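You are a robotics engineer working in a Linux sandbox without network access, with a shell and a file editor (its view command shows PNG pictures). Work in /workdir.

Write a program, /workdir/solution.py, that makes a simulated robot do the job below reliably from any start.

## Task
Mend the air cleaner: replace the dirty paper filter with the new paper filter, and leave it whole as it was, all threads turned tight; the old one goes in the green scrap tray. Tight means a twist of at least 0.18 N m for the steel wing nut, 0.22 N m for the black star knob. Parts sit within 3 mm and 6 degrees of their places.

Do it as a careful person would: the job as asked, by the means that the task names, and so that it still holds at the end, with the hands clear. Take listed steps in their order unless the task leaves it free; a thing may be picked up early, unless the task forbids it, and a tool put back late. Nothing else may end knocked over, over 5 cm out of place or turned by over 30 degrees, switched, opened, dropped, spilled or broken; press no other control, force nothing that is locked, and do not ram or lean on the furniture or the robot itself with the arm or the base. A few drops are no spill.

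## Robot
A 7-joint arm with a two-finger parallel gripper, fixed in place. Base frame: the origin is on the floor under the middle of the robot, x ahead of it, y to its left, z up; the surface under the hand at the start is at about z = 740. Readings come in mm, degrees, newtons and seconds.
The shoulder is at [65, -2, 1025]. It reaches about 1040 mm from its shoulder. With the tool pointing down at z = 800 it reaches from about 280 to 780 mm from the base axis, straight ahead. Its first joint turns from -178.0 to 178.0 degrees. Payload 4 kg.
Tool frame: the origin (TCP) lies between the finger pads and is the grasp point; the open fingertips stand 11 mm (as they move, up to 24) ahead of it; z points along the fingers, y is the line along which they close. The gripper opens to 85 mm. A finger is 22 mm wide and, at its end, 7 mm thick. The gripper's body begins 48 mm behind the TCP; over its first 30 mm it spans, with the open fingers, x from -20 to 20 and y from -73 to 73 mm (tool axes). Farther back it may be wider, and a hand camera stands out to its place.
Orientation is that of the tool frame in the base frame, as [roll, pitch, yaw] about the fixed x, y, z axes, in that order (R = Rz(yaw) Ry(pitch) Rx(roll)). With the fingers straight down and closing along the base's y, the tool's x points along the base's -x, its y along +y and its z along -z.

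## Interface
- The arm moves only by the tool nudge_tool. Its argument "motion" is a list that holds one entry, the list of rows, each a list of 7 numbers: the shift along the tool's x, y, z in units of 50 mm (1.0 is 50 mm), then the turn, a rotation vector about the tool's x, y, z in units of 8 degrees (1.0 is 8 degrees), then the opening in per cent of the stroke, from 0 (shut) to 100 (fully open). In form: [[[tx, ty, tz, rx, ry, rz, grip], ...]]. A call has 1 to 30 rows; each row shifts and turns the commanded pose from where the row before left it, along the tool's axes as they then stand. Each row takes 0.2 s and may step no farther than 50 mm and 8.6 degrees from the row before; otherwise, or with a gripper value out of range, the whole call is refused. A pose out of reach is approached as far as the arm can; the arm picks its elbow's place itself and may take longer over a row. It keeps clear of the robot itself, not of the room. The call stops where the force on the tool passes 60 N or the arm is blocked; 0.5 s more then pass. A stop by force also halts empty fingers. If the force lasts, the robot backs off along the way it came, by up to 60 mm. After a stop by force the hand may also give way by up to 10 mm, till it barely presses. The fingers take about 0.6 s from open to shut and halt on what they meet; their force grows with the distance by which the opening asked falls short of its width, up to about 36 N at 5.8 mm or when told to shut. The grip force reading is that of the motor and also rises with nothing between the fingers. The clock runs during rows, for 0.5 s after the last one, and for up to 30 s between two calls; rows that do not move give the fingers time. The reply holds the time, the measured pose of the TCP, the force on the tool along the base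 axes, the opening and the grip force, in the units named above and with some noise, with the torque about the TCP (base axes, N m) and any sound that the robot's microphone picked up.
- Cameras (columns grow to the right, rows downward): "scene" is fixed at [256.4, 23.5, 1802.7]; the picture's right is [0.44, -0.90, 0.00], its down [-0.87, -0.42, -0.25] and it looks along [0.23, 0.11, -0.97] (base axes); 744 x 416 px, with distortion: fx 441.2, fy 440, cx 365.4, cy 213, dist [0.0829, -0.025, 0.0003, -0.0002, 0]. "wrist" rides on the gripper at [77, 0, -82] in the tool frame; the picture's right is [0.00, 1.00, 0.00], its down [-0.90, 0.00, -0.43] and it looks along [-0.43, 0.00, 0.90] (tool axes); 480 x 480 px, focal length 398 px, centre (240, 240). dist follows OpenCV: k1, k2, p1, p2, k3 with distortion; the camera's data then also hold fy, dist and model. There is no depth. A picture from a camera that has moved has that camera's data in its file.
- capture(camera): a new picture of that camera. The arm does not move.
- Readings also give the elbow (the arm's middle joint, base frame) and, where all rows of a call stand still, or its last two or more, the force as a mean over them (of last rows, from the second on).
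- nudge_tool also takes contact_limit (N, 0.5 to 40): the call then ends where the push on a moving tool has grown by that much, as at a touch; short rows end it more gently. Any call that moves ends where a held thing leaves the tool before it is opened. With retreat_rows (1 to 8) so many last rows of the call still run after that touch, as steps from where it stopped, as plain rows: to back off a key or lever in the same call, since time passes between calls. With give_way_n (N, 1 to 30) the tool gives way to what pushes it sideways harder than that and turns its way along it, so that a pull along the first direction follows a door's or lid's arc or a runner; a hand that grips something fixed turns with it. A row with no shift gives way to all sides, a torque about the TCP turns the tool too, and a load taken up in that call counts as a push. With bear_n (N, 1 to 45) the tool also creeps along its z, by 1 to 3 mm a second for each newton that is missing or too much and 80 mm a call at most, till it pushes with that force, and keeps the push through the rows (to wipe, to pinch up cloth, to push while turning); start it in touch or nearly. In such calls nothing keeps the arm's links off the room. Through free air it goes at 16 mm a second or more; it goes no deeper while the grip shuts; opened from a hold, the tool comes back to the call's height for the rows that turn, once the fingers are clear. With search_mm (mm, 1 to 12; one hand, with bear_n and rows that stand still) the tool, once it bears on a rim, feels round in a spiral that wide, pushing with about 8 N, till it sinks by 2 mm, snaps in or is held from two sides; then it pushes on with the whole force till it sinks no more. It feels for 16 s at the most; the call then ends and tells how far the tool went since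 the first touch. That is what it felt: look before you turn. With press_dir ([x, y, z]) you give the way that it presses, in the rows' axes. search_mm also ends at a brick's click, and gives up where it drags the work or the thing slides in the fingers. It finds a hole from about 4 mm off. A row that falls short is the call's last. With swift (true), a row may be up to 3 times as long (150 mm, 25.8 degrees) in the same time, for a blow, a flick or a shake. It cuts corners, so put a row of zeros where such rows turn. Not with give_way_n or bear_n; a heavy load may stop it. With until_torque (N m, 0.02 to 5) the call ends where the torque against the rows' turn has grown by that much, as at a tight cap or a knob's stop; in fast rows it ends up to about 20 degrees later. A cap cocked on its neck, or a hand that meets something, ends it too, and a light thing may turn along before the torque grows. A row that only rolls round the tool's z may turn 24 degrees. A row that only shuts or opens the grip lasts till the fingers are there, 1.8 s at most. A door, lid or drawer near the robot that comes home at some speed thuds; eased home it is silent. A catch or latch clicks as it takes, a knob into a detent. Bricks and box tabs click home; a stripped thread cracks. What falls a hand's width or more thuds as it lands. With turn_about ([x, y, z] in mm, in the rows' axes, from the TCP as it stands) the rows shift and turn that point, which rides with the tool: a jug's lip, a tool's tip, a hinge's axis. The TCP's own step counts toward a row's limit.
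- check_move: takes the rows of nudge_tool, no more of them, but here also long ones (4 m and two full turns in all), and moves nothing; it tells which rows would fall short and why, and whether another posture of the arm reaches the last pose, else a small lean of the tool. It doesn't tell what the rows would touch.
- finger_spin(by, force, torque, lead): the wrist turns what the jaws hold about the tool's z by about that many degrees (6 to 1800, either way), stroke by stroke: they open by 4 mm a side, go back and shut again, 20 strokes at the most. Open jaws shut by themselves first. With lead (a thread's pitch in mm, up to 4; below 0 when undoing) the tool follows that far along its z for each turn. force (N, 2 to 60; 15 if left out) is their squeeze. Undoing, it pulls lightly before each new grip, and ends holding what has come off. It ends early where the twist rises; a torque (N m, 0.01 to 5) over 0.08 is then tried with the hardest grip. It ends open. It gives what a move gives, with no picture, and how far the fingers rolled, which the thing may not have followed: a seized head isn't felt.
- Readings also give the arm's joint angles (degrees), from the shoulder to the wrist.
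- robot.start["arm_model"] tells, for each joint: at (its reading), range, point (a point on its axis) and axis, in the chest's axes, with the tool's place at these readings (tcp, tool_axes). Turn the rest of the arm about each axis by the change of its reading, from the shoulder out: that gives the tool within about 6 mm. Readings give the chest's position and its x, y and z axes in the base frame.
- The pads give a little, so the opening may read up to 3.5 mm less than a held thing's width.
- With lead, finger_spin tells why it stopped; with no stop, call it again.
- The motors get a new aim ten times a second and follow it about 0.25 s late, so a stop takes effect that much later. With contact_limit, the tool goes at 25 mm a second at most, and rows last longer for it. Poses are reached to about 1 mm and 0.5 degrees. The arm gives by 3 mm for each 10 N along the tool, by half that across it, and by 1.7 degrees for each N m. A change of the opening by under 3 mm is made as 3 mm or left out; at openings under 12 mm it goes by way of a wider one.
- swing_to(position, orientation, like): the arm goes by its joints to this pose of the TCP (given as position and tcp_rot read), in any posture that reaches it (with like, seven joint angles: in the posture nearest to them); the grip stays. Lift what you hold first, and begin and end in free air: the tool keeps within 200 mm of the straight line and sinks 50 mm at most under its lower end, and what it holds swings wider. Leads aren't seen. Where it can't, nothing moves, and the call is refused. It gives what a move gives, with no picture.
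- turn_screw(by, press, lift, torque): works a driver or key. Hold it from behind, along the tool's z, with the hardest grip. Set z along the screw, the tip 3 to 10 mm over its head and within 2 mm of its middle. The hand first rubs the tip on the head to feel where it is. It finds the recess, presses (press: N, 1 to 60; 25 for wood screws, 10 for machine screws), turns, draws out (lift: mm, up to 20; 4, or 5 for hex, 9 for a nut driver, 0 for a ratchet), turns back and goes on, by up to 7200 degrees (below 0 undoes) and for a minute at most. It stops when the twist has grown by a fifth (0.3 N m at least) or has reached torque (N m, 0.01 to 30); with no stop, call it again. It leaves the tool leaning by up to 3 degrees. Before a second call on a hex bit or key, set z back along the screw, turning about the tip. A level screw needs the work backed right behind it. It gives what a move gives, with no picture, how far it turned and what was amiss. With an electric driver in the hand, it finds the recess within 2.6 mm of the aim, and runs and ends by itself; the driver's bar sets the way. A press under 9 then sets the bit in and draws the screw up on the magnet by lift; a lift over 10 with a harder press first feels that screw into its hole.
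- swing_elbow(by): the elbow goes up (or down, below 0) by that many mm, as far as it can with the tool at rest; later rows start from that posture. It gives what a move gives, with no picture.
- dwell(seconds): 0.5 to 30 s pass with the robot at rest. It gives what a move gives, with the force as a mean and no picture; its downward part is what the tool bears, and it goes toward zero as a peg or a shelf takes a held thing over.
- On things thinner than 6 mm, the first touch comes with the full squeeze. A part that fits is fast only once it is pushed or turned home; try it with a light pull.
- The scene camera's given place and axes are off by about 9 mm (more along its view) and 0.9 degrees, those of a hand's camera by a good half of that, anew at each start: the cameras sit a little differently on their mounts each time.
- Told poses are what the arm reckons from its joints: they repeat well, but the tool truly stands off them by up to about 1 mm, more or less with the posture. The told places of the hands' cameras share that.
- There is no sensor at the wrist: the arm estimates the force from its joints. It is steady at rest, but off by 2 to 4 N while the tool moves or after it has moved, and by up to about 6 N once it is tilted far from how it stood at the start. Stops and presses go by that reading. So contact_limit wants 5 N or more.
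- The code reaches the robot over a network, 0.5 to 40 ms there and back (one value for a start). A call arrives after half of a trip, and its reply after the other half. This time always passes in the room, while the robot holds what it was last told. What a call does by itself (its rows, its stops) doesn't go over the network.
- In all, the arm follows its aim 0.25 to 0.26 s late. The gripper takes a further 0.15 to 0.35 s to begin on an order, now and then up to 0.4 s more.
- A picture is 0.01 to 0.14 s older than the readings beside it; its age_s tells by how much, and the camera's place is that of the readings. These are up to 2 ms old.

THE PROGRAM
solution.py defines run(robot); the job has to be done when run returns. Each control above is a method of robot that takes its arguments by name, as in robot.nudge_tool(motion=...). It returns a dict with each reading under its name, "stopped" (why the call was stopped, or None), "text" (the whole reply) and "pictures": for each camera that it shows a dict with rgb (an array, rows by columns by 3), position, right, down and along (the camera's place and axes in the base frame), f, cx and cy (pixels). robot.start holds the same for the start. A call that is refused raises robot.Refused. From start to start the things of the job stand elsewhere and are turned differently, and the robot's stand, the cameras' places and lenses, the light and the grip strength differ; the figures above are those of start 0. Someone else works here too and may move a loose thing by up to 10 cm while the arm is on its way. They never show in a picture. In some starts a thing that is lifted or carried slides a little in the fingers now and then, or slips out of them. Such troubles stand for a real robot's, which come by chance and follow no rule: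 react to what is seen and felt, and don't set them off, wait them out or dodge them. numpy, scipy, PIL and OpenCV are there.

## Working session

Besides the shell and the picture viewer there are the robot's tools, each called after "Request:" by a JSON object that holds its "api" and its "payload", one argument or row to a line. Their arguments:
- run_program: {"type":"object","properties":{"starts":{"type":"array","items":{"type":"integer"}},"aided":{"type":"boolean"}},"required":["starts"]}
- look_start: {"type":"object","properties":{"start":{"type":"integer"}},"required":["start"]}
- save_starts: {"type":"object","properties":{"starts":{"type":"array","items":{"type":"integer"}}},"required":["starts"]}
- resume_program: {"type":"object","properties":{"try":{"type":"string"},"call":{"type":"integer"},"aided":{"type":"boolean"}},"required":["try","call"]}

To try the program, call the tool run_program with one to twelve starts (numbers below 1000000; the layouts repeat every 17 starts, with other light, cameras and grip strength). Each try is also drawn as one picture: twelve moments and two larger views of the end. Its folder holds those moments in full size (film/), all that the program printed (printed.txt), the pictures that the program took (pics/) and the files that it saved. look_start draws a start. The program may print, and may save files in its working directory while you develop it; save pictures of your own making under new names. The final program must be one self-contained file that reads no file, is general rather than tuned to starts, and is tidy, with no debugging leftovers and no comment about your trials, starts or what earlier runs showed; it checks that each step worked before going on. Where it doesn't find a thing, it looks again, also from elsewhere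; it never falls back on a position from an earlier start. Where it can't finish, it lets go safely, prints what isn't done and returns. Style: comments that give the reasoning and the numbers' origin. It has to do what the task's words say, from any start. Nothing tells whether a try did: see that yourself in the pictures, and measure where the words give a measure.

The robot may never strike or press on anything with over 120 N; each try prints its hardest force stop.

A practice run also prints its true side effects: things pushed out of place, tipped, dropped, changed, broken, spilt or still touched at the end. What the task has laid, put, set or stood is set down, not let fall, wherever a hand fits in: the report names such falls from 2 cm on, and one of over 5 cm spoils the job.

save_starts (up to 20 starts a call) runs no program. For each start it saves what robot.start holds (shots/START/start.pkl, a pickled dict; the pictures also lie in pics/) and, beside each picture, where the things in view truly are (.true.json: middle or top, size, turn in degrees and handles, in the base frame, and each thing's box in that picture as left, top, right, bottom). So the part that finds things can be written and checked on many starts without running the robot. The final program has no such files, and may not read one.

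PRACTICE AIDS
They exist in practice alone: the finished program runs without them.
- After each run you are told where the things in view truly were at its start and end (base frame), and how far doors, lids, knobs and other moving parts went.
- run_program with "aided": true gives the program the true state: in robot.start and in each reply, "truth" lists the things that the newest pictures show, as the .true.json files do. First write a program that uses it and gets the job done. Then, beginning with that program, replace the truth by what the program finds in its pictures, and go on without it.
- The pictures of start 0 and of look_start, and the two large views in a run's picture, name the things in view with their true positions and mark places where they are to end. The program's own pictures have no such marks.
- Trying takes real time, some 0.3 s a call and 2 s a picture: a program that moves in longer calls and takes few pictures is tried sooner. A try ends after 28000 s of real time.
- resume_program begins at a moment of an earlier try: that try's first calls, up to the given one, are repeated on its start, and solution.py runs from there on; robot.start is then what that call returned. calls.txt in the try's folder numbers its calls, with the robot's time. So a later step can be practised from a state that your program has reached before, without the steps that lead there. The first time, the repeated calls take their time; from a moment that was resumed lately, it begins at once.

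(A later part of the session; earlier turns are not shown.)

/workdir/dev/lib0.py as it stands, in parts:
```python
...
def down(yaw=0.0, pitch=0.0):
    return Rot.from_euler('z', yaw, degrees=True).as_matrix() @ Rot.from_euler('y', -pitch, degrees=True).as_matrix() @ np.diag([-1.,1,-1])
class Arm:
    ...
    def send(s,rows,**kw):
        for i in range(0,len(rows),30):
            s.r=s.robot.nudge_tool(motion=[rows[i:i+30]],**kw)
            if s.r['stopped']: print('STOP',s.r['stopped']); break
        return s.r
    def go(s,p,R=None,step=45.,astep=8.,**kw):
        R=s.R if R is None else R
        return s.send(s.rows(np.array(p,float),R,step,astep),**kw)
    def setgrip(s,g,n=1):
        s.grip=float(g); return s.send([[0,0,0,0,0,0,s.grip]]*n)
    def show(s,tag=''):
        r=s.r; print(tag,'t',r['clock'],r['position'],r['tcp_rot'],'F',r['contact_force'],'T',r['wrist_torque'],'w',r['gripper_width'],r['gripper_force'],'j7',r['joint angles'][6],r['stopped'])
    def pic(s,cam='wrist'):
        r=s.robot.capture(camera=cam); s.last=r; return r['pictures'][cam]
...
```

Request:
{"api": "run_program", "payload": {
  "starts": [0],
  "aided": true
}}

```text
start 0: the program ran to its end; ended at 39 s after 32 calls; force stops 0; side effects: none; picture: runs/002_start0/film.png
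truly, at the start (base frame, mm): new paper filter middle [392.0, 158.0, 768.0], turned 170.0 degrees; red filter cover middle [550.0, 210.0, 842.0], turned -90.0 degrees; black star knob middle [550.0, 210.0, 904.0], turned -90.0 degrees; scrap top [435.0, -13.0, 744.0], turned -80.0 degrees
truly, at the end (base frame, mm): new paper filter middle [392.0, 158.0, 768.0], turned 170.0 degrees; red filter cover middle [550.0, 210.0, 842.0], turned -90.0 degrees; black star knob middle [550.0, 210.0, 904.0], turned -90.0 degrees; green scrap tray middle [435.0, -13.0, 757.0], turned -80.0 degrees
r_width', 'gripper_force', 'joint angles', 'elbow', "joints allow a turn about the tool's z of", 'chest position', 'chest axes', 'truth', 'pictures']) dict_keys([])
 t 4.2 [656.6, 228.7, 1095.3] [-179.7, 15.0, 179.9] F [-0.2, 1.5, 1.0] T [-0.24, -0.02, -0.2] w 85.3 0.0 j7 160.5 None
 t 6.9 [731.8, 293.1, 1052.4] [179.6, 15.2, 179.7] F [0.6, 0.9, 0.6] T [0.0, 0.06, -0.07] w 85.3 0.1 j7 156.1 None
 t 9.7 [739.3, 311.4, 1026.0] [179.7, 15.7, 179.7] F [-0.8, 0.5, 0.8] T [-0.18, -0.3, -0.12] w 85.3 0.0 j7 154.8 None
 t 11.2 [741.7, 309.8, 1024.6] [179.6, 15.8, 179.7] F [-0.3, 1.6, 1.5] T [-0.23, 0.04, -0.01] w 85.3 0.1 j7 154.9 None
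 t 12.3 [771.9, 290.4, 949.3] [-180.0, 14.8, -179.7] F [0.9, 0.9, 0.7] T [-0.17, 0.08, -0.17] w 85.3 0.1 j7 159.6 None
 t 14.5 [786.7, 259.4, 967.3] [179.8, 15.3, -179.7] F [0.1, 2.5, -0.1] T [-0.29, -0.19, -0.26] w 85.3 0.1 j7 160.0 None
 t 16.6 [771.8, 200.5, 948.4] [179.8, 15.2, 179.8] F [0.1, 0.9, 0.4] T [-0.32, -0.11, 0.06] w 85.3 0.1 j7 170.3 None
 t 18.7 [812.7, 123.3, 996.9] [-179.8, 15.2, -180.0] F [0.0, 1.5, 0.2] T [-0.21, -0.07, -0.25] w 85.3 0.0 j7 170.7 None
 t 21.0 [771.3, 109.3, 949.8] [-179.8, 15.1, -180.0] F [0.3, 1.1, 0.5] T [-0.18, -0.1, -0.09] w 85.3 0.0 j7 175.1 None
 t 25.6 [553.9, 209.7, 976.2] [179.8, 0.0, 179.9] F [-0.5, 0.7, 0.6] T [-0.02, -0.2, -0.11] w 85.3 0.0 j7 160.6 None
 t 28.2 [552.0, 213.3, 975.3] [179.9, 0.1, -120.2] F [0.4, 0.9, 1.7] T [-0.02, -0.24, -0.08] w 85.3 0.2 j7 175.3 None
 t 31.7 [551.9, 206.5, 974.9] [-179.7, 0.2, 119.7] F [-0.3, 1.0, -0.3] T [0.02, -0.05, -0.04] w 85.3 0.0 j7 64.9 None
 t 36.1 [443.6, 210.0, 945.6] [-179.5, 30.0, -179.7] F [0.6, 1.2, 0.9] T [-0.18, -0.13, -0.09] w 85.3 0.0 j7 75.1 None
 t 39.4 [394.7, 158.2, 862.5] [-179.9, 0.1, 179.7] F [-0.4, 0.4, 0.6] T [-0.06, -0.2, -0.12] w 85.3 0.1 j7 97.4 None
[{'name': 'new paper filter', 'centre': [392.0, 158.0, 768.0], 'size': [58.0, 58.0, 56.0], 'yaw': 170.0, 'tilt': 0, 'foot_top_z': [740.0, 796.0]}, {'name': 'red filter cover', 'centre': [550.0, 210.0, 842.0], 'size': [72.0, 72.0, 104.0], 'yaw': -90.0, 'tilt': 0, 'foot_top_z': [790.0, 894.0]}, {'name': 'black star knob', 'centre': [550.0, 210.0, 904.0], 'size': [34.0, 29.0, 20.0], 'yaw': -90.0, 'tilt': 0, 'foot_top_z': [894.0, 914.0]}, {'name': 'scrap', 'top': [435.0, -13.0, 744.0], 'size': [124.0, 114.0], 'yaw': -80.0}, {'name': 'green scrap tray', 'centre': [435.0, -13.0, 757.0], 'size': [130.0, 120.0, 35.0],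 'yaw': -80.0, 'tilt': 0, 'foot_top_z': [740.0, 775.0]}]
taken
```

```bash
cd /workdir; ls runs/002_start0 runs/002_start0/pics; head -c 2500 runs/002_start0/printed.txt; cat runs/002_start0/calls.txt | head -8; cat > dev/mont.py <<'E'
import sys,cv2,numpy as np
out=sys.argv[1]; cols=int(sys.argv[2]); size=int(sys.argv[3]); fs=sys.argv[4:]
ims=[]
for f in fs:
    m=cv2.imread(f)
    if 'wrist' in f: m=m[::-1,::-1].copy()
    h,w=m.shape[:2]; s=size/max(h,w); m=cv2.resize(m,None,fx=s,fy=s,interpolation=cv2.INTER_CUBIC)
    c=np.zeros((size,size,3),np.uint8); c[:m.shape[0],:m.shape[1]]=m[:size,:size]
    cv2.putText(c,f.split('/')[-1][:14],(3,14),0,0.5,(0,255,255),1); ims.append(c)
while len(ims)%cols: ims.append(ims[0]*0)
cv2.imwrite(out,np.vstack([np.hstack(ims[i:i+cols]) for i in range(0,len(ims),cols)]))
E
python3 dev/mont.py /tmp/a.png 3 600 $(ls runs/002_start0/pics/*wrist.png | head -9); python3 dev/mont.py /tmp/b.png 3 600 $(ls runs/002_start0/pics/*wrist.png | tail -6)
```

```text
runs/002_start0:
calls.txt
film
film.png
pics
printed.txt
solution.py

runs/002_start0/pics:
000_scene.json
000_scene.png
000_wrist.json
000_wrist.png
003_wrist.json
003_wrist.png
006_wrist.json
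006_wrist.png
008_wrist.json
008_wrist.png
010_wrist.json
010_wrist.png
013_wrist.json
013_wrist.png
015_wrist.json
015_wrist.png
017_wrist.json
017_wrist.png
020_wrist.json
020_wrist.png
022_wrist.json
022_wrist.png
026_wrist.json
026_wrist.png
028_wrist.json
028_wrist.png
031_wrist.json
031_wrist.png
034_wrist.json
034_wrist.png
038_wrist.json
038_wrist.png
 t 0.0 [199.3, 318.9, 1152.7] [180.0, 0.0, -179.9] F [0.0, -0.1, 0.2] T [0.08, -0.03, -0.04] w 85.3 0.0 j7 113.8 None
[{'name': 'new paper filter', 'centre': [392.0, 158.0, 768.0], 'size': [58.0, 58.0, 56.0], 'yaw': 170.0, 'tilt': 0, 'foot_top_z': [740.0, 796.0]}, {'name': 'red filter cover', 'centre': [550.0, 210.0, 842.0], 'size': [72.0, 72.0, 104.0], 'yaw': -90.0, 'tilt': 0, 'foot_top_z': [790.0, 894.0]}, {'name': 'black star knob', 'centre': [550.0, 210.0, 904.0], 'size': [34.0, 29.0, 20.0], 'yaw': -90.0, 'tilt': 0, 'foot_top_z': [894.0, 914.0]}, {'name': 'scrap', 'top': [435.0, -13.0, 744.0], 'size': [124.0, 114.0], 'yaw': -80.0}]
 t 2.5 [449.4, 260.0, 1150.5] [180.0, 0.0, -179.9] F [0.0, 0.0, 0.8] T [-0.02, -0.15, -0.01] w 85.3 0.0 j7 149.9 None
clock: 2.5
position: [449.4, 260.0, 1150.5]
tcp_rot: [180.0, 0.0, -179.9]
contact_force: [0.0, 0.0, 0.8]
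wrist_torque: [-0.02, -0.15, -0.01]
gripper_width: 85.3
gripper_force: 0.0
joint angles: [40.2, 21.9, 11.5, 60.2, -4.3, 98.3, 149.9]
elbow: [183.9, 97.9, 1415.0]
joints allow a turn about the tool's z of: [360.0, -30.0]
chest position: [0.0, 0.1, 1024.8]
chest axes: [[1.0, 0.0, 0.0], [0.0, 1.0, 0.0], [0.0, 0.0, 1.0]]
dict_keys(['stopped', 'text', 'clock', 'position', 'tcp_rot', 'contact_force', 'wrist_torque', 'gripper_width', 'gripper_force', 'joint angles', 'elbow', "joints allow a turn about the tool's z of", 'chest position', 'chest axes', 'truth', 'pictures']) dict_keys([])
 t 4.2 [656.6, 228.7, 1095.3] [-179.7, 15.0, 179.9] F [-0.2, 1.5, 1.0] T [-0.24, -0.02, -0.2] w 85.3 0.0 j7 160.5 None
 t 6.9 [731.8, 293.1, 1052.4] [179.6, 15.2, 179.7] F [0.6, 0.9, 0.6] T [0.0, 0.06, -0.07] w 85.3 0.1 j7 156.1 None
 t 9.7 [739.3, 311.4, 1026.0] [179.7, 15.7, 179.7] F [-0.8, 0.5, 0.8] T [-0.18, -0.3, -0.12] w 85.3 0.0 j7 154.8 None
 t 11.2 [741.7, 309.8, 1024.6] [179.6, 15.8, 179.7] F [-0.3, 1.6, 1.5] T [-0.23, 0.04, -0.01] w 85.3 0.1 j7 154.9 None
 t 12.3 [771.9, 290.4, 949.3] [-180.0, 14.8, -179.7] F [0.9, 0.9, 0.7] T [-0.17, 0.08, -0.17] w 85.3 0.1 j7 159.6 None
 t 14.5 [786.7, 259.4, 967.3] [179.8, 15.3, -179.7] F [0.1, 2.5, -0.1] T [-0.29, -0.19, -0.26] w 85.3 0.1 j7 160.0 None
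 t 16.6 [771.8, 200.5, 948.4] [179.8, 15.2, 179.8] F [0.1, 0.9, 0.4] T [-0.32, -0.11, 0.06] w 85.3 0.1 j7 170.3 None
 t 18.7 [812.7, 123.3, 996.9] [-179.8, 15.2, -180.0] F [0.0, 1.5, 0.2] T [-0.21, -0.07, -0.25] w 85.3 0.0 j7 170.7 None
 t 21.0 [771.3, 109.3, 949.8] [-179.8, 15.1, -180.0] F [0.3, 1.1, 0.5] T [-0.18, -0.1, -0.09] w 85.31 2.5 s nudge_tool
2 4.2 s nudge_tool
3 4.2 s capture
4 6.9 s nudge_tool
5 6.9 s capture
6 9.7 s nudge_tool
7 9.7 s capture
8 11.2 s nudge_tool
```

View /tmp/a.png

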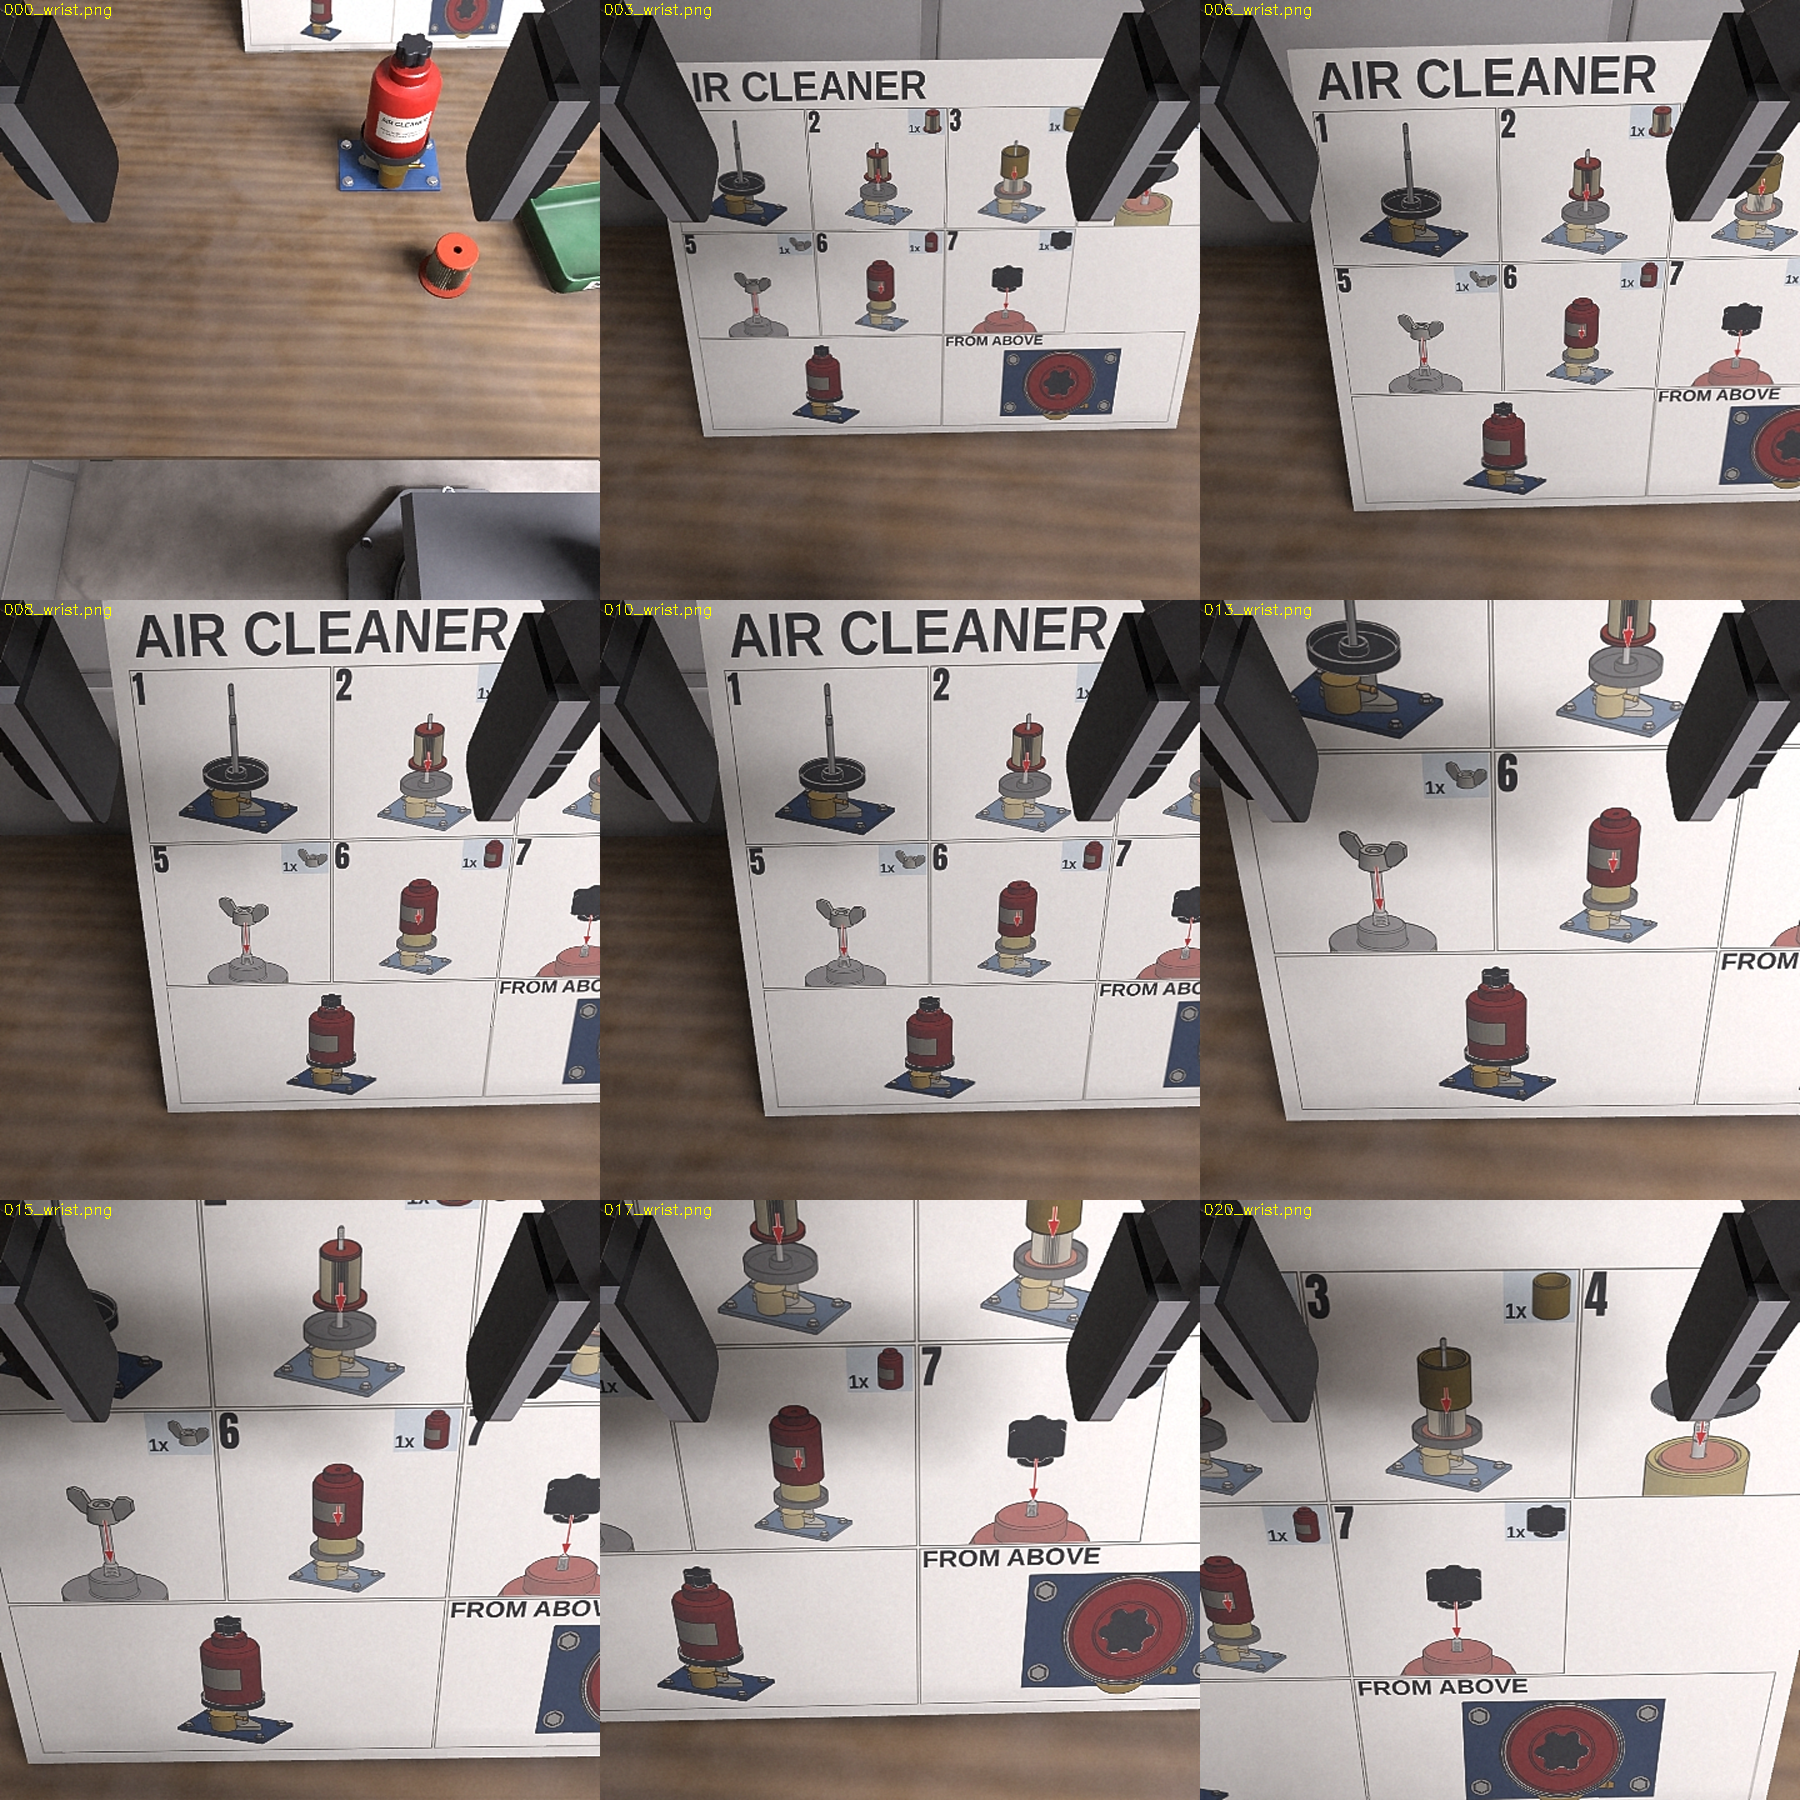

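View /tmp/b.png

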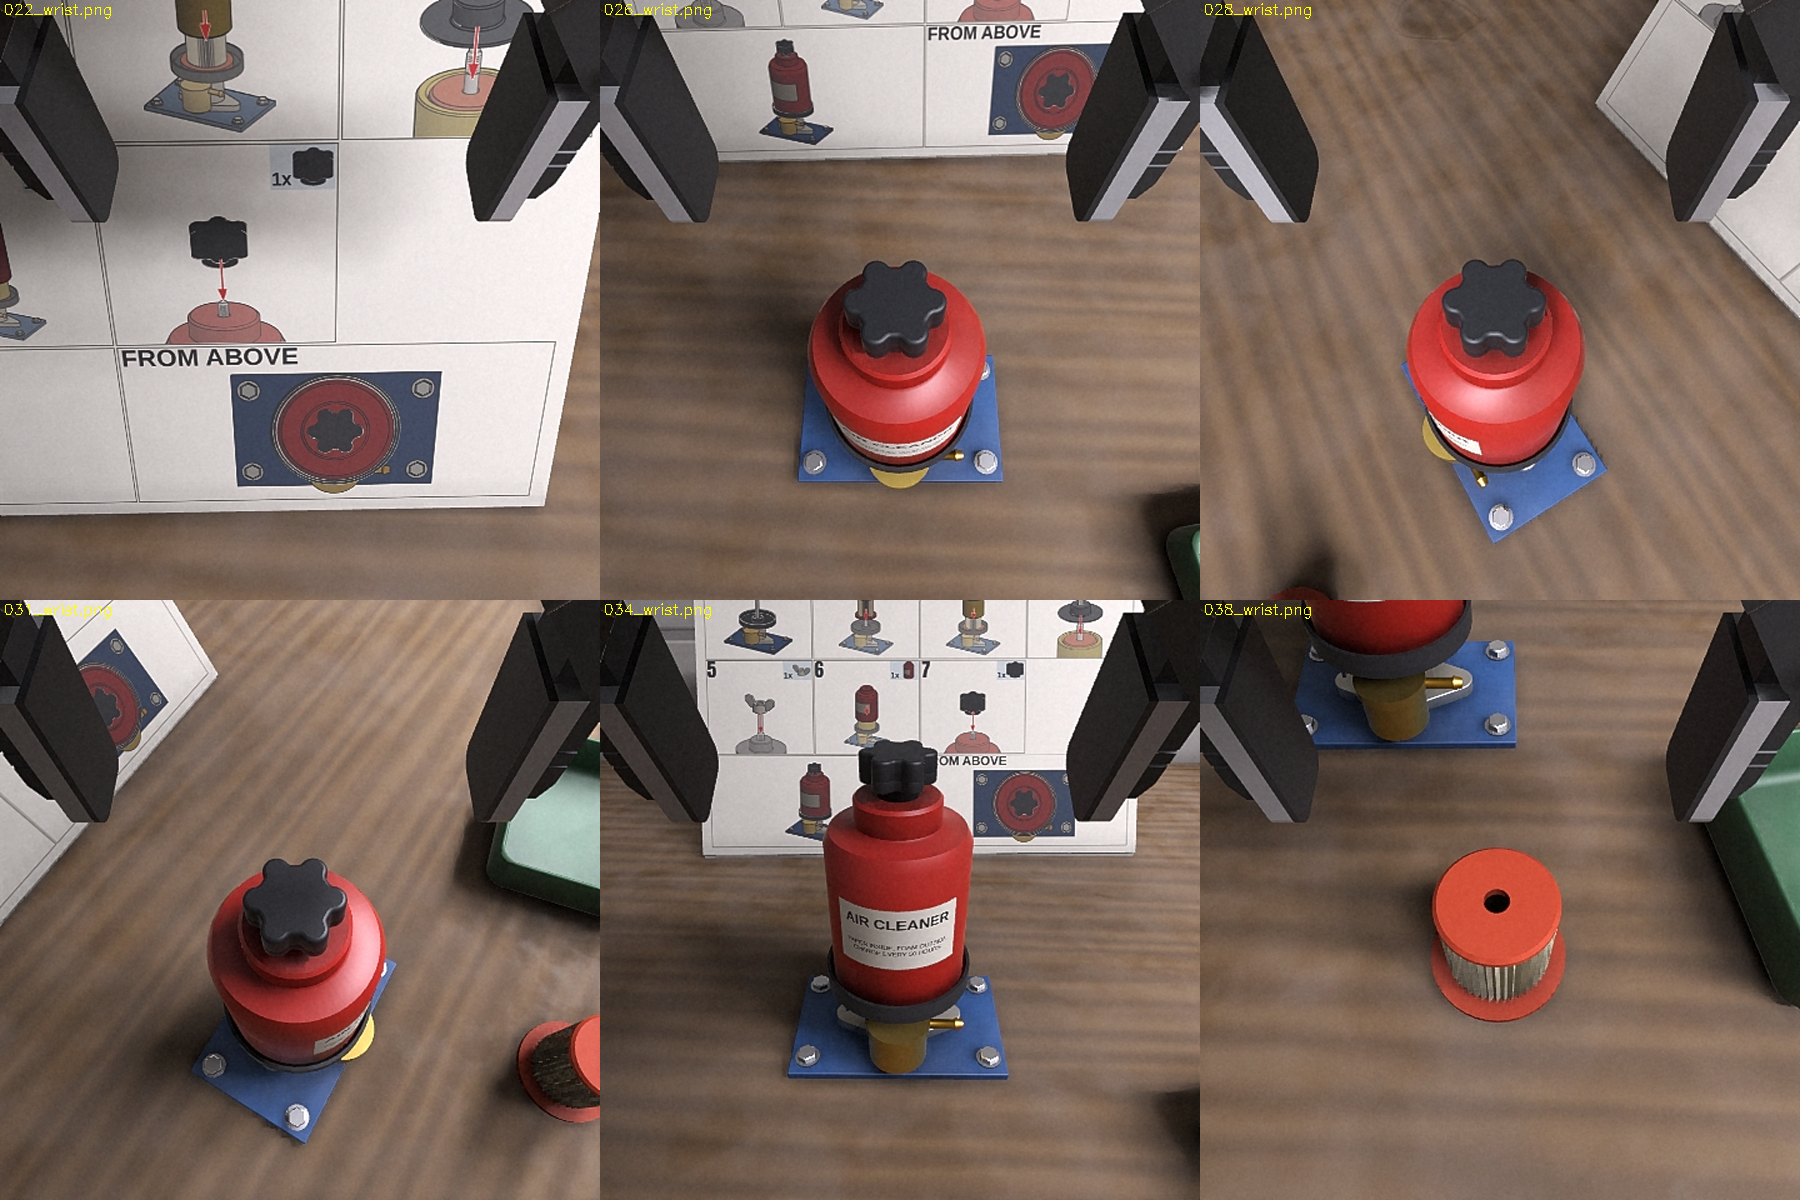

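```bash
cd /workdir; cat dev/lib0.py > solution.py; cat >> solution.py <<'E'
def run(robot):
    a=Arm(robot); a.show()
    a.go([450,340,1000],down()); a.show()
    a.go([450,340,790],down()); a.show()
    for i in range(3):
        a.send([[0,0,0,0,0,0,100]]*2); a.show('zero')
    for i in range(3):
        a.send([[0.01,0,0,0,0,0,100]]); a.show('x-0.5')
    for i in range(3):
        a.go([450,340,790],down()); a.show('again')
    for g in (100,80,65,50,35,20,10,0):
        a.setgrip(g); a.show('grip %d'%g)
        a.go([450,340,770],down()); a.pic()
        a.go([450,340,745],down(),step=1.0,contact_limit=6); a.show('touch')
        if g in (100,0):
            print(a.r['text'])
            for i in range(2):
                a.send([[0,0,0,0,0,0,g]]*3); a.show('zero')
        a.go([450,340,780],down()); a.show('up')
    a.setgrip(60)
    a.go([450,340,1000],down())
    a.go([550,210,1000],down(-30)); a.show()
    a.go([550,210,922],down(-30),step=20); a.show(); a.pic()
    a.setgrip(0); a.show('grip'); a.pic()
    a.r=robot.finger_spin(by=-720,force=30,lead=-1.0); print(a.r['text']); a.pic(); print(a.last['truth'])
E
```

```text
(no output)
```

Request:
{"api": "run_program", "payload": {
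  "starts": [0],
  "aided": true
}}

```text
start 0: the program ran to its end; ended at 144 s after 64 calls; force stops 0; side effects: none; picture: runs/003_start0/film.png
truly, at the start (base frame, mm): new paper filter middle [392.0, 158.0, 768.0], turned 170.0 degrees; red filter cover middle [550.0, 210.0, 842.0], turned -90.0 degrees; black star knob middle [550.0, 210.0, 904.0], turned -90.0 degrees; scrap top [435.0, -13.0, 744.0], turned -80.0 degrees
truly, at the end (base frame, mm): new paper filter middle [392.0, 158.0, 768.0], turned 170.0 degrees; red filter cover middle [550.0, 210.0, 842.0], turned -90.0 degrees; black star knob middle [550.0, 210.0, 906.0], turned -90.0 degrees; air cleaner leaflet middle [857.0, 192.0, 873.0], turned -89.0 degrees
, -179.9]
contact_force: [-0.8, 1.1, 1.6]
wrist_torque: [-0.15, -0.25, -0.15]
gripper_width: 0.0
gripper_force: 28.9
joint angles: [41.0, 47.4, 0.2, 91.3, -0.1, 41.2, 139.3]
elbow: [297.1, 199.2, 1310.0]
joints allow a turn about the tool's z of: [360.0, -80.0]
chest position: [0.0, 0.1, 1024.8]
chest axes: [[1.0, 0.0, 0.0], [0.0, 1.0, 0.0], [0.0, 0.0, 1.0]]
stopped in row 11: the force on the tool changed by as much as was asked; the commanded pose now lies on the row's line, as far along as the tool got
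zero t 61.7 [450.7, 339.9, 764.0] [-180.0, 0.1, -179.9] F [-0.7, 1.2, 1.1] T [-0.11, -0.26, -0.15] w 0.0 29.0 j7 139.3 None
zero t 62.8 [450.7, 339.8, 764.0] [-180.0, 0.1, -179.9] F [-0.8, 1.4, 1.0] T [-0.14, -0.27, -0.15] w 0.0 28.8 j7 139.3 None
up t 63.7 [449.8, 340.4, 779.9] [-180.0, -0.2, 179.6] F [0.6, 1.0, 0.1] T [-0.21, -0.08, -0.07] w 0.0 29.2 j7 138.8 None
 t 68.0 [549.0, 210.1, 999.5] [-179.8, -0.4, 149.9] F [-0.5, 1.2, 1.4] T [-0.13, -0.16, -0.05] w 51.5 0.0 j7 130.4 None
 t 70.1 [550.9, 209.5, 922.9] [-179.8, 0.4, 150.0] F [0.3, 1.2, 2.1] T [-0.09, -0.09, -0.1] w 51.5 0.1 j7 130.1 None
grip t 72.5 [550.9, 209.3, 923.0] [-179.7, 0.4, 150.0] F [-2.3, -0.2, 6.0] T [-0.35, 0.35, -0.33] w 29.1 36.0 j7 130.1 None
clock: 144.2
position: [549.7, 209.8, 925.8]
tcp_rot: [179.2, 0.1, 150.1]
contact_force: [-0.2, 0.7, 0.2]
mean force: [-0.18, 0.79, 0.26]
wrist_torque: [-0.06, -0.25, 0.01]
gripper_width: 44.7
gripper_force: 0.0
joint angles: [4.2, 39.9, -33.7, 78.6, 22.3, 67.3, 110.2]
elbow: [327.0, 13.2, 1350.0]
chest position: [0.0, 0.1, 1024.8]
chest axes: [[1.0, 0.0, 0.0], [0.0, 1.0, 0.0], [0.0, 0.0, 1.0]]
fingers rolled: -720.0
strokes: 5
[{'name': 'new paper filter', 'centre': [392.0, 158.0, 768.0], 'size': [58.0, 58.0, 56.0], 'yaw': 170.0, 'tilt': 0, 'foot_top_z': [740.0, 796.0]}, {'name': 'red filter cover', 'centre': [550.0, 210.0, 842.0], 'size': [72.0, 72.0, 104.0], 'yaw': -90.0, 'tilt': 0, 'foot_top_z': [790.0, 894.0]}, {'name': 'black star knob', 'centre': [550.0, 210.0, 906.0], 'size': [34.0, 29.0, 20.0], 'yaw': -90.0, 'tilt': 0, 'foot_top_z': [896.0, 916.0]}, {'name': 'scrap', 'top': [435.0, -13.0, 744.0], 'size': [124.0, 114.0], 'yaw': -80.0}, {'name': 'green scrap tray', 'centre': [435.0, -13.0, 757.0], 'size': [130.0, 120.0, 35.0], 'yaw': -80.0, 'tilt':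 0, 'foot_top_z': [740.0, 775.0]}, {'name': 'air cleaner leaflet', 'centre': [857.0, 192.0, 873.0], 'size': [420.0, 193.0, 265.0], 'yaw': -89.0, 'tilt': 0, 'foot_top_z': [740.0, 1005.0]}]
```

```bash
cd /workdir; grep -E "^(zero|x-|again|grip |touch|up| t|STOP)" runs/003_start0/printed.txt | cut -c1-170; tail -5 runs/003_start0/calls.txt; python3 dev/mont.py /tmp/a.png 4 400 $(ls runs/003_start0/pics/*wrist.png | tail -11)
```

```text
 t 0.0 [199.3, 318.9, 1152.7] [180.0, 0.0, -179.9] F [0.0, -0.1, 0.2] T [0.08, -0.03, -0.04] w 85.3 0.0 j7 113.8 None
 t 2.7 [449.3, 339.4, 999.9] [180.0, 0.0, -180.0] F [-0.5, 0.1, 1.9] T [-0.01, -0.22, -0.08] w 85.3 0.0 j7 141.7 None
 t 4.2 [449.9, 340.1, 790.5] [180.0, -0.1, -180.0] F [0.1, 1.2, 1.2] T [-0.19, 0.03, -0.04] w 85.3 0.1 j7 143.6 None
zero t 5.9 [450.3, 340.7, 789.8] [180.0, -0.1, -180.0] F [0.2, 0.6, 0.8] T [0.0, -0.01, -0.08] w 85.3 0.1 j7 143.6 None
zero t 6.8 [450.2, 340.7, 789.8] [180.0, 0.0, -180.0] F [0.2, 0.5, 0.8] T [0.0, -0.02, -0.08] w 85.3 0.1 j7 143.6 None
zero t 7.7 [450.2, 340.7, 789.9] [180.0, 0.0, -180.0] F [0.2, 0.6, 0.7] T [0.01, -0.01, -0.08] w 85.3 0.0 j7 143.6 None
x-0.5 t 8.5 [449.4, 340.0, 789.6] [180.0, -0.1, -180.0] F [-0.3, 1.2, 1.4] T [-0.18, -0.18, 0.04] w 85.3 0.1 j7 143.6 None
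x-0.5 t 9.2 [449.6, 340.1, 789.7] [180.0, 0.0, -180.0] F [-0.3, 1.2, 1.3] T [-0.17, -0.19, 0.02] w 85.3 0.0 j7 143.6 None
x-0.5 t 9.9 [448.5, 339.5, 789.7] [180.0, -0.1, -180.0] F [-0.6, 1.1, 0.7] T [-0.08, -0.36, 0.05] w 85.3 0.1 j7 143.6 None
again t 10.6 [450.8, 340.6, 789.8] [180.0, 0.0, -180.0] F [0.0, 1.1, 0.8] T [-0.09, -0.11, 0.03] w 85.3 0.1 j7 143.6 None
again t 11.3 [449.2, 340.1, 790.8] [180.0, 0.0, -180.0] F [0.1, 1.3, 1.6] T [-0.14, -0.05, -0.2] w 85.3 0.1 j7 143.5 None
again t 12.0 [449.7, 340.5, 789.3] [180.0, -0.1, -180.0] F [0.2, 1.6, 1.3] T [-0.1, 0.02, -0.15] w 85.3 0.0 j7 143.5 None
grip 100 t 12.8 [449.7, 340.4, 789.4] [180.0, -0.1, -180.0] F [0.2, 1.6, 1.3] T [-0.1, 0.03, -0.14] w 85.3 0.1 j7 143.5 None
STOP stopped in row 24: the force on the tool changed by as much as was asked; the commanded pose now lies on the row's line, as far along as the tool got
touch t 18.8 [450.4, 339.7, 750.9] [180.0, 0.2, 180.0] F [-1.0, 1.5, 1.6] T [-0.2, -0.15, -0.21] w 85.3 0.0 j7 143.2 stopped in row 24: the force on the tool changed by a
zero t 19.9 [450.6, 339.8, 750.9] [180.0, 0.2, 180.0] F [-0.7, 1.8, 1.0] T [-0.23, -0.16, -0.21] w 85.3 0.3 j7 143.2 None
zero t 21.0 [450.6, 339.8, 750.9] [180.0, 0.2, 180.0] F [-0.6, 1.8, 1.1] T [-0.21, -0.14, -0.22] w 85.3 0.1 j7 143.2 None
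up t 21.8 [449.6, 340.0, 780.4] [179.9, 0.1, -179.9] F [-0.8, 1.0, 0.4] T [-0.15, -0.14, 0.09] w 85.3 0.0 j7 142.7 None
grip 80 t 22.9 [449.8, 340.0, 779.3] [179.9, 0.1, -179.9] F [-0.9, 0.9, 0.6] T [-0.18, -0.3, -0.16] w 68.4 0.0 j7 142.8 None
STOP stopped in row 19: the force on the tool changed by as much as was asked; the commanded pose now lies on the row's line, as far along as the tool got
touch t 28.0 [450.4, 339.8, 756.7] [-179.9, -0.3, 179.8] F [-0.5, 0.1, 1.5] T [-0.18, -0.1, -0.12] w 68.4 0.1 j7 142.4 stopped in row 19: the force on the tool changed by
up t 28.7 [449.4, 340.3, 780.2] [179.8, 0.2, -179.7] F [-0.6, 0.6, -0.4] T [-0.03, -0.19, -0.09] w 68.4 0.0 j7 142.2 None
grip 65 t 29.8 [449.4, 340.3, 780.2] [179.8, 0.2, -179.7] F [-0.4, 0.8, -0.3] T [-0.06, -0.17, -0.09] w 55.1 0.1 j7 142.2 None
STOP stopped in row 14: the force on the tool changed by as much as was asked; the commanded pose now lies on the row's line, as far along as the tool got
touch t 33.9 [450.3, 339.8, 760.2] [-179.9, 0.3, 179.9] F [-0.4, -0.1, 1.7] T [0.03, -0.19, -0.02] w 55.1 0.0 j7 141.5 stopped in row 14: the force on the tool changed by
up t 34.6 [449.2, 339.9, 779.3] [179.9, -0.4, -180.0] F [0.3, 1.1, 1.4] T [-0.31, -0.13, -0.04] w 55.1 0.1 j7 141.6 None
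grip 50 t 35.9 [450.2, 340.1, 779.8] [179.9, -0.4, -180.0] F [0.5, 0.6, 0.2] T [-0.14, -0.15, -0.01] w 42.4 0.1 j7 141.6 None
STOP stopped in row 12: the force on the tool changed by as much as was asked; the commanded pose now lies on the row's line, as far along as the tool got
touch t 39.6 [450.0, 340.2, 762.3] [-179.9, 0.2, -180.0] F [-0.8, 0.3, 1.2] T [0.01, -0.16, -0.08] w 42.4 0.1 j7 140.9 stopped in row 12: the force on the tool changed by
up t 40.3 [449.6, 339.0, 780.1] [179.6, 0.0, 180.0] F [-0.6, 1.6, 0.9] T [-0.2, -0.49, 0.18] w 42.4 0.0 j7 141.2 None
grip 35 t 41.4 [450.6, 339.3, 779.8] [179.8, -0.3, 180.0] F [-0.2, 1.7, 0.6] T [-0.35, -0.17, -0.01] w 30.4 0.1 j7 141.2 None
STOP stopped in row 11: the force on the tool changed by as much as was asked; the commanded pose now lies on the row's line, as far along as the tool got
touch t 44.9 [449.4, 340.9, 763.6] [-180.0, 0.0, -179.9] F [0.1, 0.7, 1.7] T [-0.2, -0.11, -0.05] w 30.4 0.0 j7 140.5 stopped in row 11: the force on the tool changed by 
up t 45.6 [449.5, 339.3, 779.2] [-179.9, 0.0, -179.9] F [-0.3, 1.8, 0.2] T [-0.31, -0.07, 0.06] w 30.4 0.1 j7 140.4 None
grip 20 t 46.7 [449.5, 339.3, 779.4] [-179.9, 0.0, -179.9] F [-0.2, 1.6, 0.0] T [-0.31, -0.25, 0.07] w 17.2 0.1 j7 140.4 None
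STOP stopped in row 11: the force on the tool changed by as much as was asked; the commanded pose now lies on the row's line, as far along as the tool got
touch t 50.1 [450.8, 340.1, 764.1] [-179.9, 0.0, -179.9] F [-0.4, 1.1, 2.1] T [-0.15, -0.37, -0.02] w 17.2 0.1 j7 140.2 stopped in row 11: the force on the tool changed b
up t 50.8 [449.7, 340.1, 779.3] [179.5, 0.1, 179.5] F [-0.6, 0.6, 0.2] T [0.07, -0.24, 0.02] w 17.2 0.0 j7 139.8 None
grip 10 t 51.9 [449.6, 340.0, 779.4] [179.5, 0.1, 179.5] F [-0.5, 0.6, 0.3] T [0.07, -0.25, 0.01] w 8.3 0.0 j7 139.8 None
STOP stopped in row 11: the force on the tool changed by as much as was asked; the commanded pose now lies on the row's line, as far along as the tool got
touch t 55.3 [450.0, 339.6, 764.3] [-179.9, -0.1, -179.9] F [0.2, 0.9, 1.0] T [0.08, -0.14, 0.03] w 8.3 0.0 j7 139.7 stopped in row 11: the force on the tool changed by a
up t 56.0 [449.9, 340.6, 779.4] [180.0, 0.0, -179.9] F [-0.2, 0.1, -0.2] T [0.09, -0.35, -0.04] w 8.3 0.0 j7 139.4 None
grip 0 t 57.1 [449.8, 340.4, 779.6] [-180.0, 0.1, -179.9] F [-0.6, 0.0, 0.6] T [0.04, -0.28, -0.02] w 0.0 28.7 j7 139.4 None
STOP stopped in row 11: the force on the tool changed by as much as was asked; the commanded pose now lies on the row's line, as far along as the tool got
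touch t 60.6 [450.7, 339.7, 764.0] [-180.0, 0.1, -179.9] F [-0.8, 1.1, 1.6] T [-0.15, -0.25, -0.15] w 0.0 28.9 j7 139.3 stopped in row 11: the force on the tool changed b
zero t 61.7 [450.7, 339.9, 764.0] [-180.0, 0.1, -179.9] F [-0.7, 1.2, 1.1] T [-0.11, -0.26, -0.15] w 0.0 29.0 j7 139.3 None
zero t 62.8 [450.7, 339.8, 764.0] [-180.0, 0.1, -179.9] F [-0.8, 1.4, 1.0] T [-0.14, -0.27, -0.15] w 0.0 28.8 j7 139.3 None
up t 63.7 [449.8, 340.4, 779.9] [-180.0, -0.2, 179.6] F [0.6, 1.0, 0.1] T [-0.21, -0.08, -0.07] w 0.0 29.2 j7 138.8 None
 t 68.0 [549.0, 210.1, 999.5] [-179.8, -0.4, 149.9] F [-0.5, 1.2, 1.4] T [-0.13, -0.16, -0.05] w 51.5 0.0 j7 130.4 None
 t 70.1 [550.9, 209.5, 922.9] [-179.8, 0.4, 150.0] F [0.3, 1.2, 2.1] T [-0.09, -0.09, -0.1] w 51.5 0.1 j7 130.1 None
grip t 72.5 [550.9, 209.3, 923.0] [-179.7, 0.4, 150.0] F [-2.3, -0.2, 6.0] T [-0.35, 0.35, -0.33] w 29.1 36.0 j7 130.1 None
60 70.1 s capture
61 72.5 s nudge_tool
62 72.5 s capture
63 144.2 s finger_spin
64 144.2 s capture
```

View /tmp/a.png

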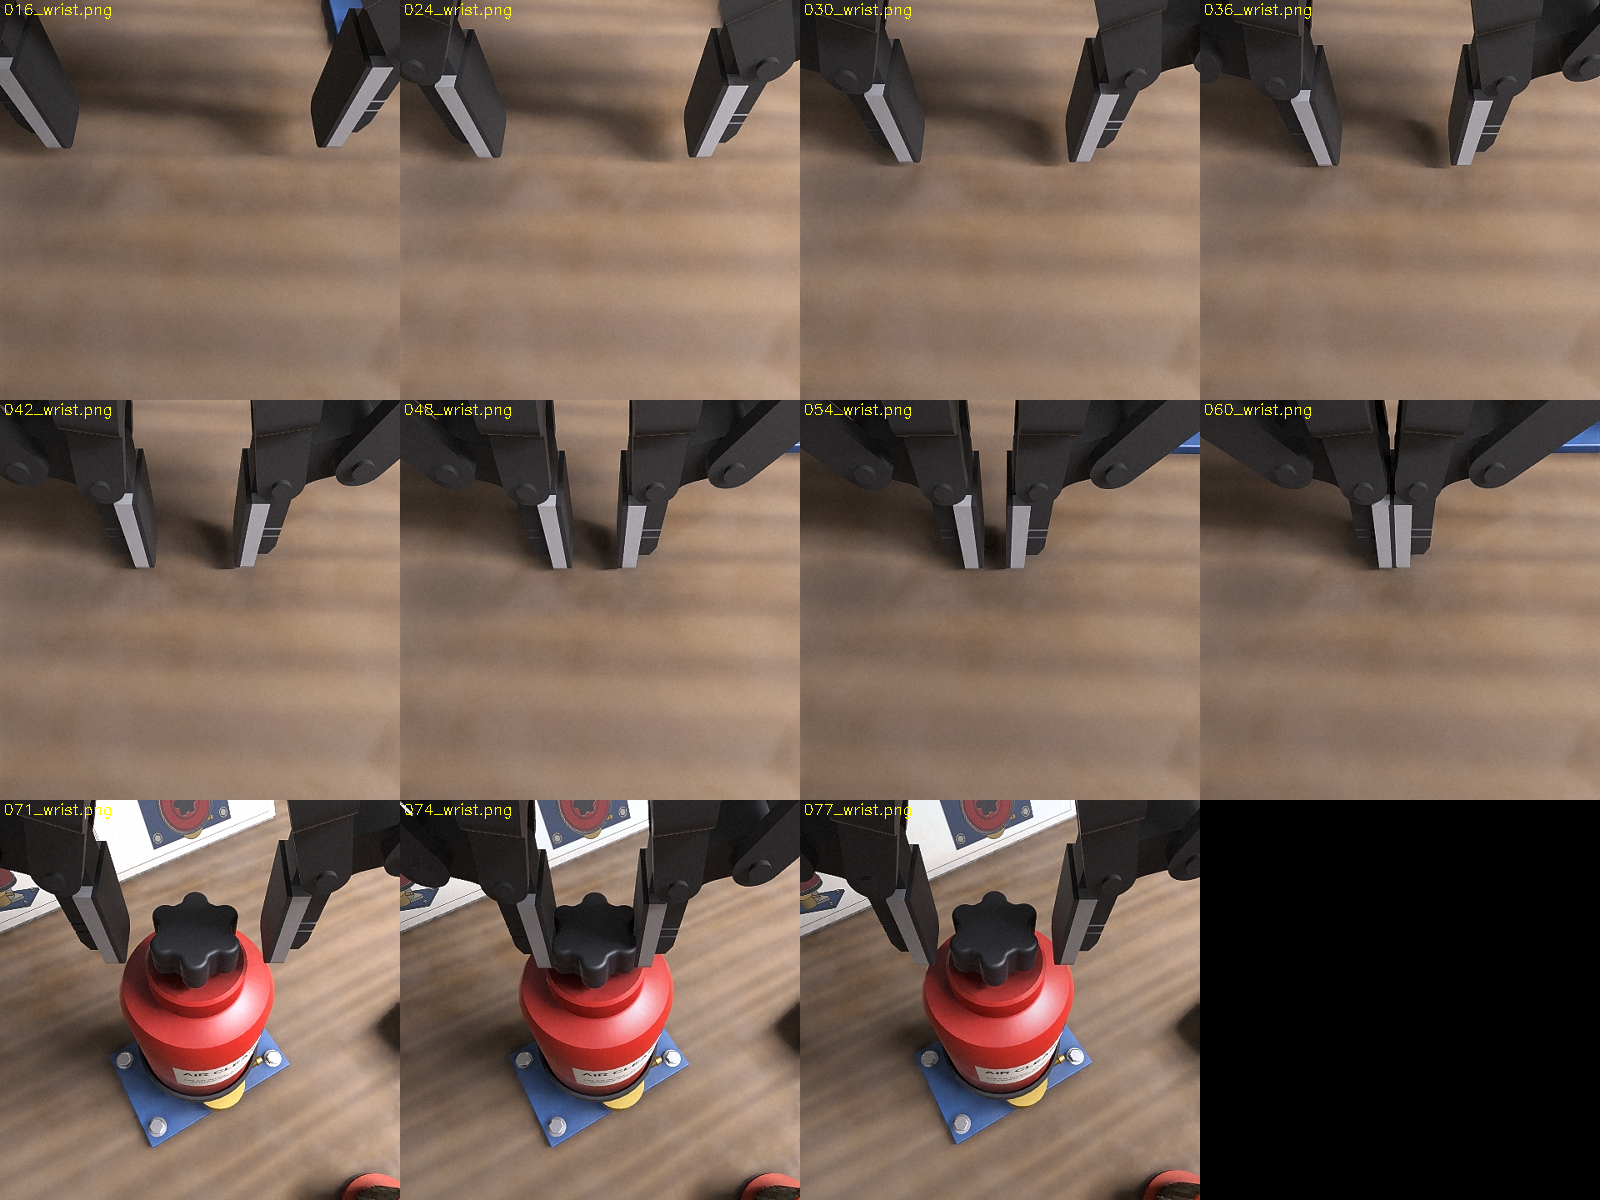

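```bash
cd /workdir; cat dev/lib0.py > solution.py; cat >> solution.py <<'E'
def tr(a):
    for t in a.last['truth']:
        if t['name'] not in('air cleaner leaflet','scrap','green scrap tray'): print('   ',t)
def run(robot):
    a=Arm(robot); a.show()
    a.r=robot.finger_spin(by=-1800,force=30,lead=-1.0); print(a.r['text']); a.pic(); tr(a)
E
```

```text
(no output)
```

Request:
{"api": "resume_program", "payload": {
  "try": "003_start0",
  "call": 64,
  "aided": true
}}

```text
start 0: the program ran to its end; ended at 218 s after 2 calls; force stops 0; side effects: none; picture: runs/004_start0/film.png
truly, at the start (base frame, mm): new paper filter middle [392.0, 158.0, 768.0], turned 170.0 degrees; red filter cover middle [550.0, 210.0, 842.0], turned -90.0 degrees; black star knob middle [550.0, 210.0, 904.0], turned -90.0 degrees; scrap top [435.0, -13.0, 744.0], turned -80.0 degrees
truly, at the end (base frame, mm): new paper filter middle [392.0, 158.0, 768.0], turned 170.0 degrees; red filter cover middle [550.0, 210.0, 842.0], turned -90.0 degrees; black star knob middle [550.0, 210.0, 908.0], turned -19.0 degrees; green scrap tray middle [435.0, -13.0, 757.0], turned -80.0 degrees; air cleaner leaflet middle [857.0, 192.0, 873.0], turned -89.0 degrees
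 t 144.2 [549.6, 209.7, 925.9] [179.2, 0.1, 150.1] F [-0.2, 0.7, 0.2] T [-0.06, -0.25, 0.01] w 44.7 0.1 j7 110.2 None
clock: 217.7
position: [549.3, 209.6, 928.1]
tcp_rot: [179.5, -0.2, -139.4]
contact_force: [0.4, 1.7, 1.2]
mean force: [0.39, 1.67, 1.31]
wrist_torque: [-0.27, -0.2, 0.06]
gripper_width: 44.7
gripper_force: 0.2
joint angles: [-3.5, 46.3, -52.2, 76.7, 35.8, 74.4, 171.2]
elbow: [359.1, -26.1, 1319.1]
chest position: [0.0, 0.1, 1024.8]
chest axes: [[1.0, 0.0, 0.0], [0.0, 1.0, 0.0], [0.0, 0.0, 1.0]]
fingers rolled: -790.0
strokes: 5
    {'name': 'new paper filter', 'centre': [392.0, 158.0, 768.0], 'size': [58.0, 58.0, 56.0], 'yaw': 170.0, 'tilt': 0, 'foot_top_z': [740.0, 796.0]}
    {'name': 'red filter cover', 'centre': [550.0, 210.0, 842.0], 'size': [72.0, 72.0, 104.0], 'yaw': -90.0, 'tilt': 0, 'foot_top_z': [790.0, 894.0]}
    {'name': 'black star knob', 'centre': [550.0, 210.0, 908.0], 'size': [34.0, 29.0, 20.0], 'yaw': -19.0, 'tilt': 0, 'foot_top_z': [898.0, 918.0]}
```

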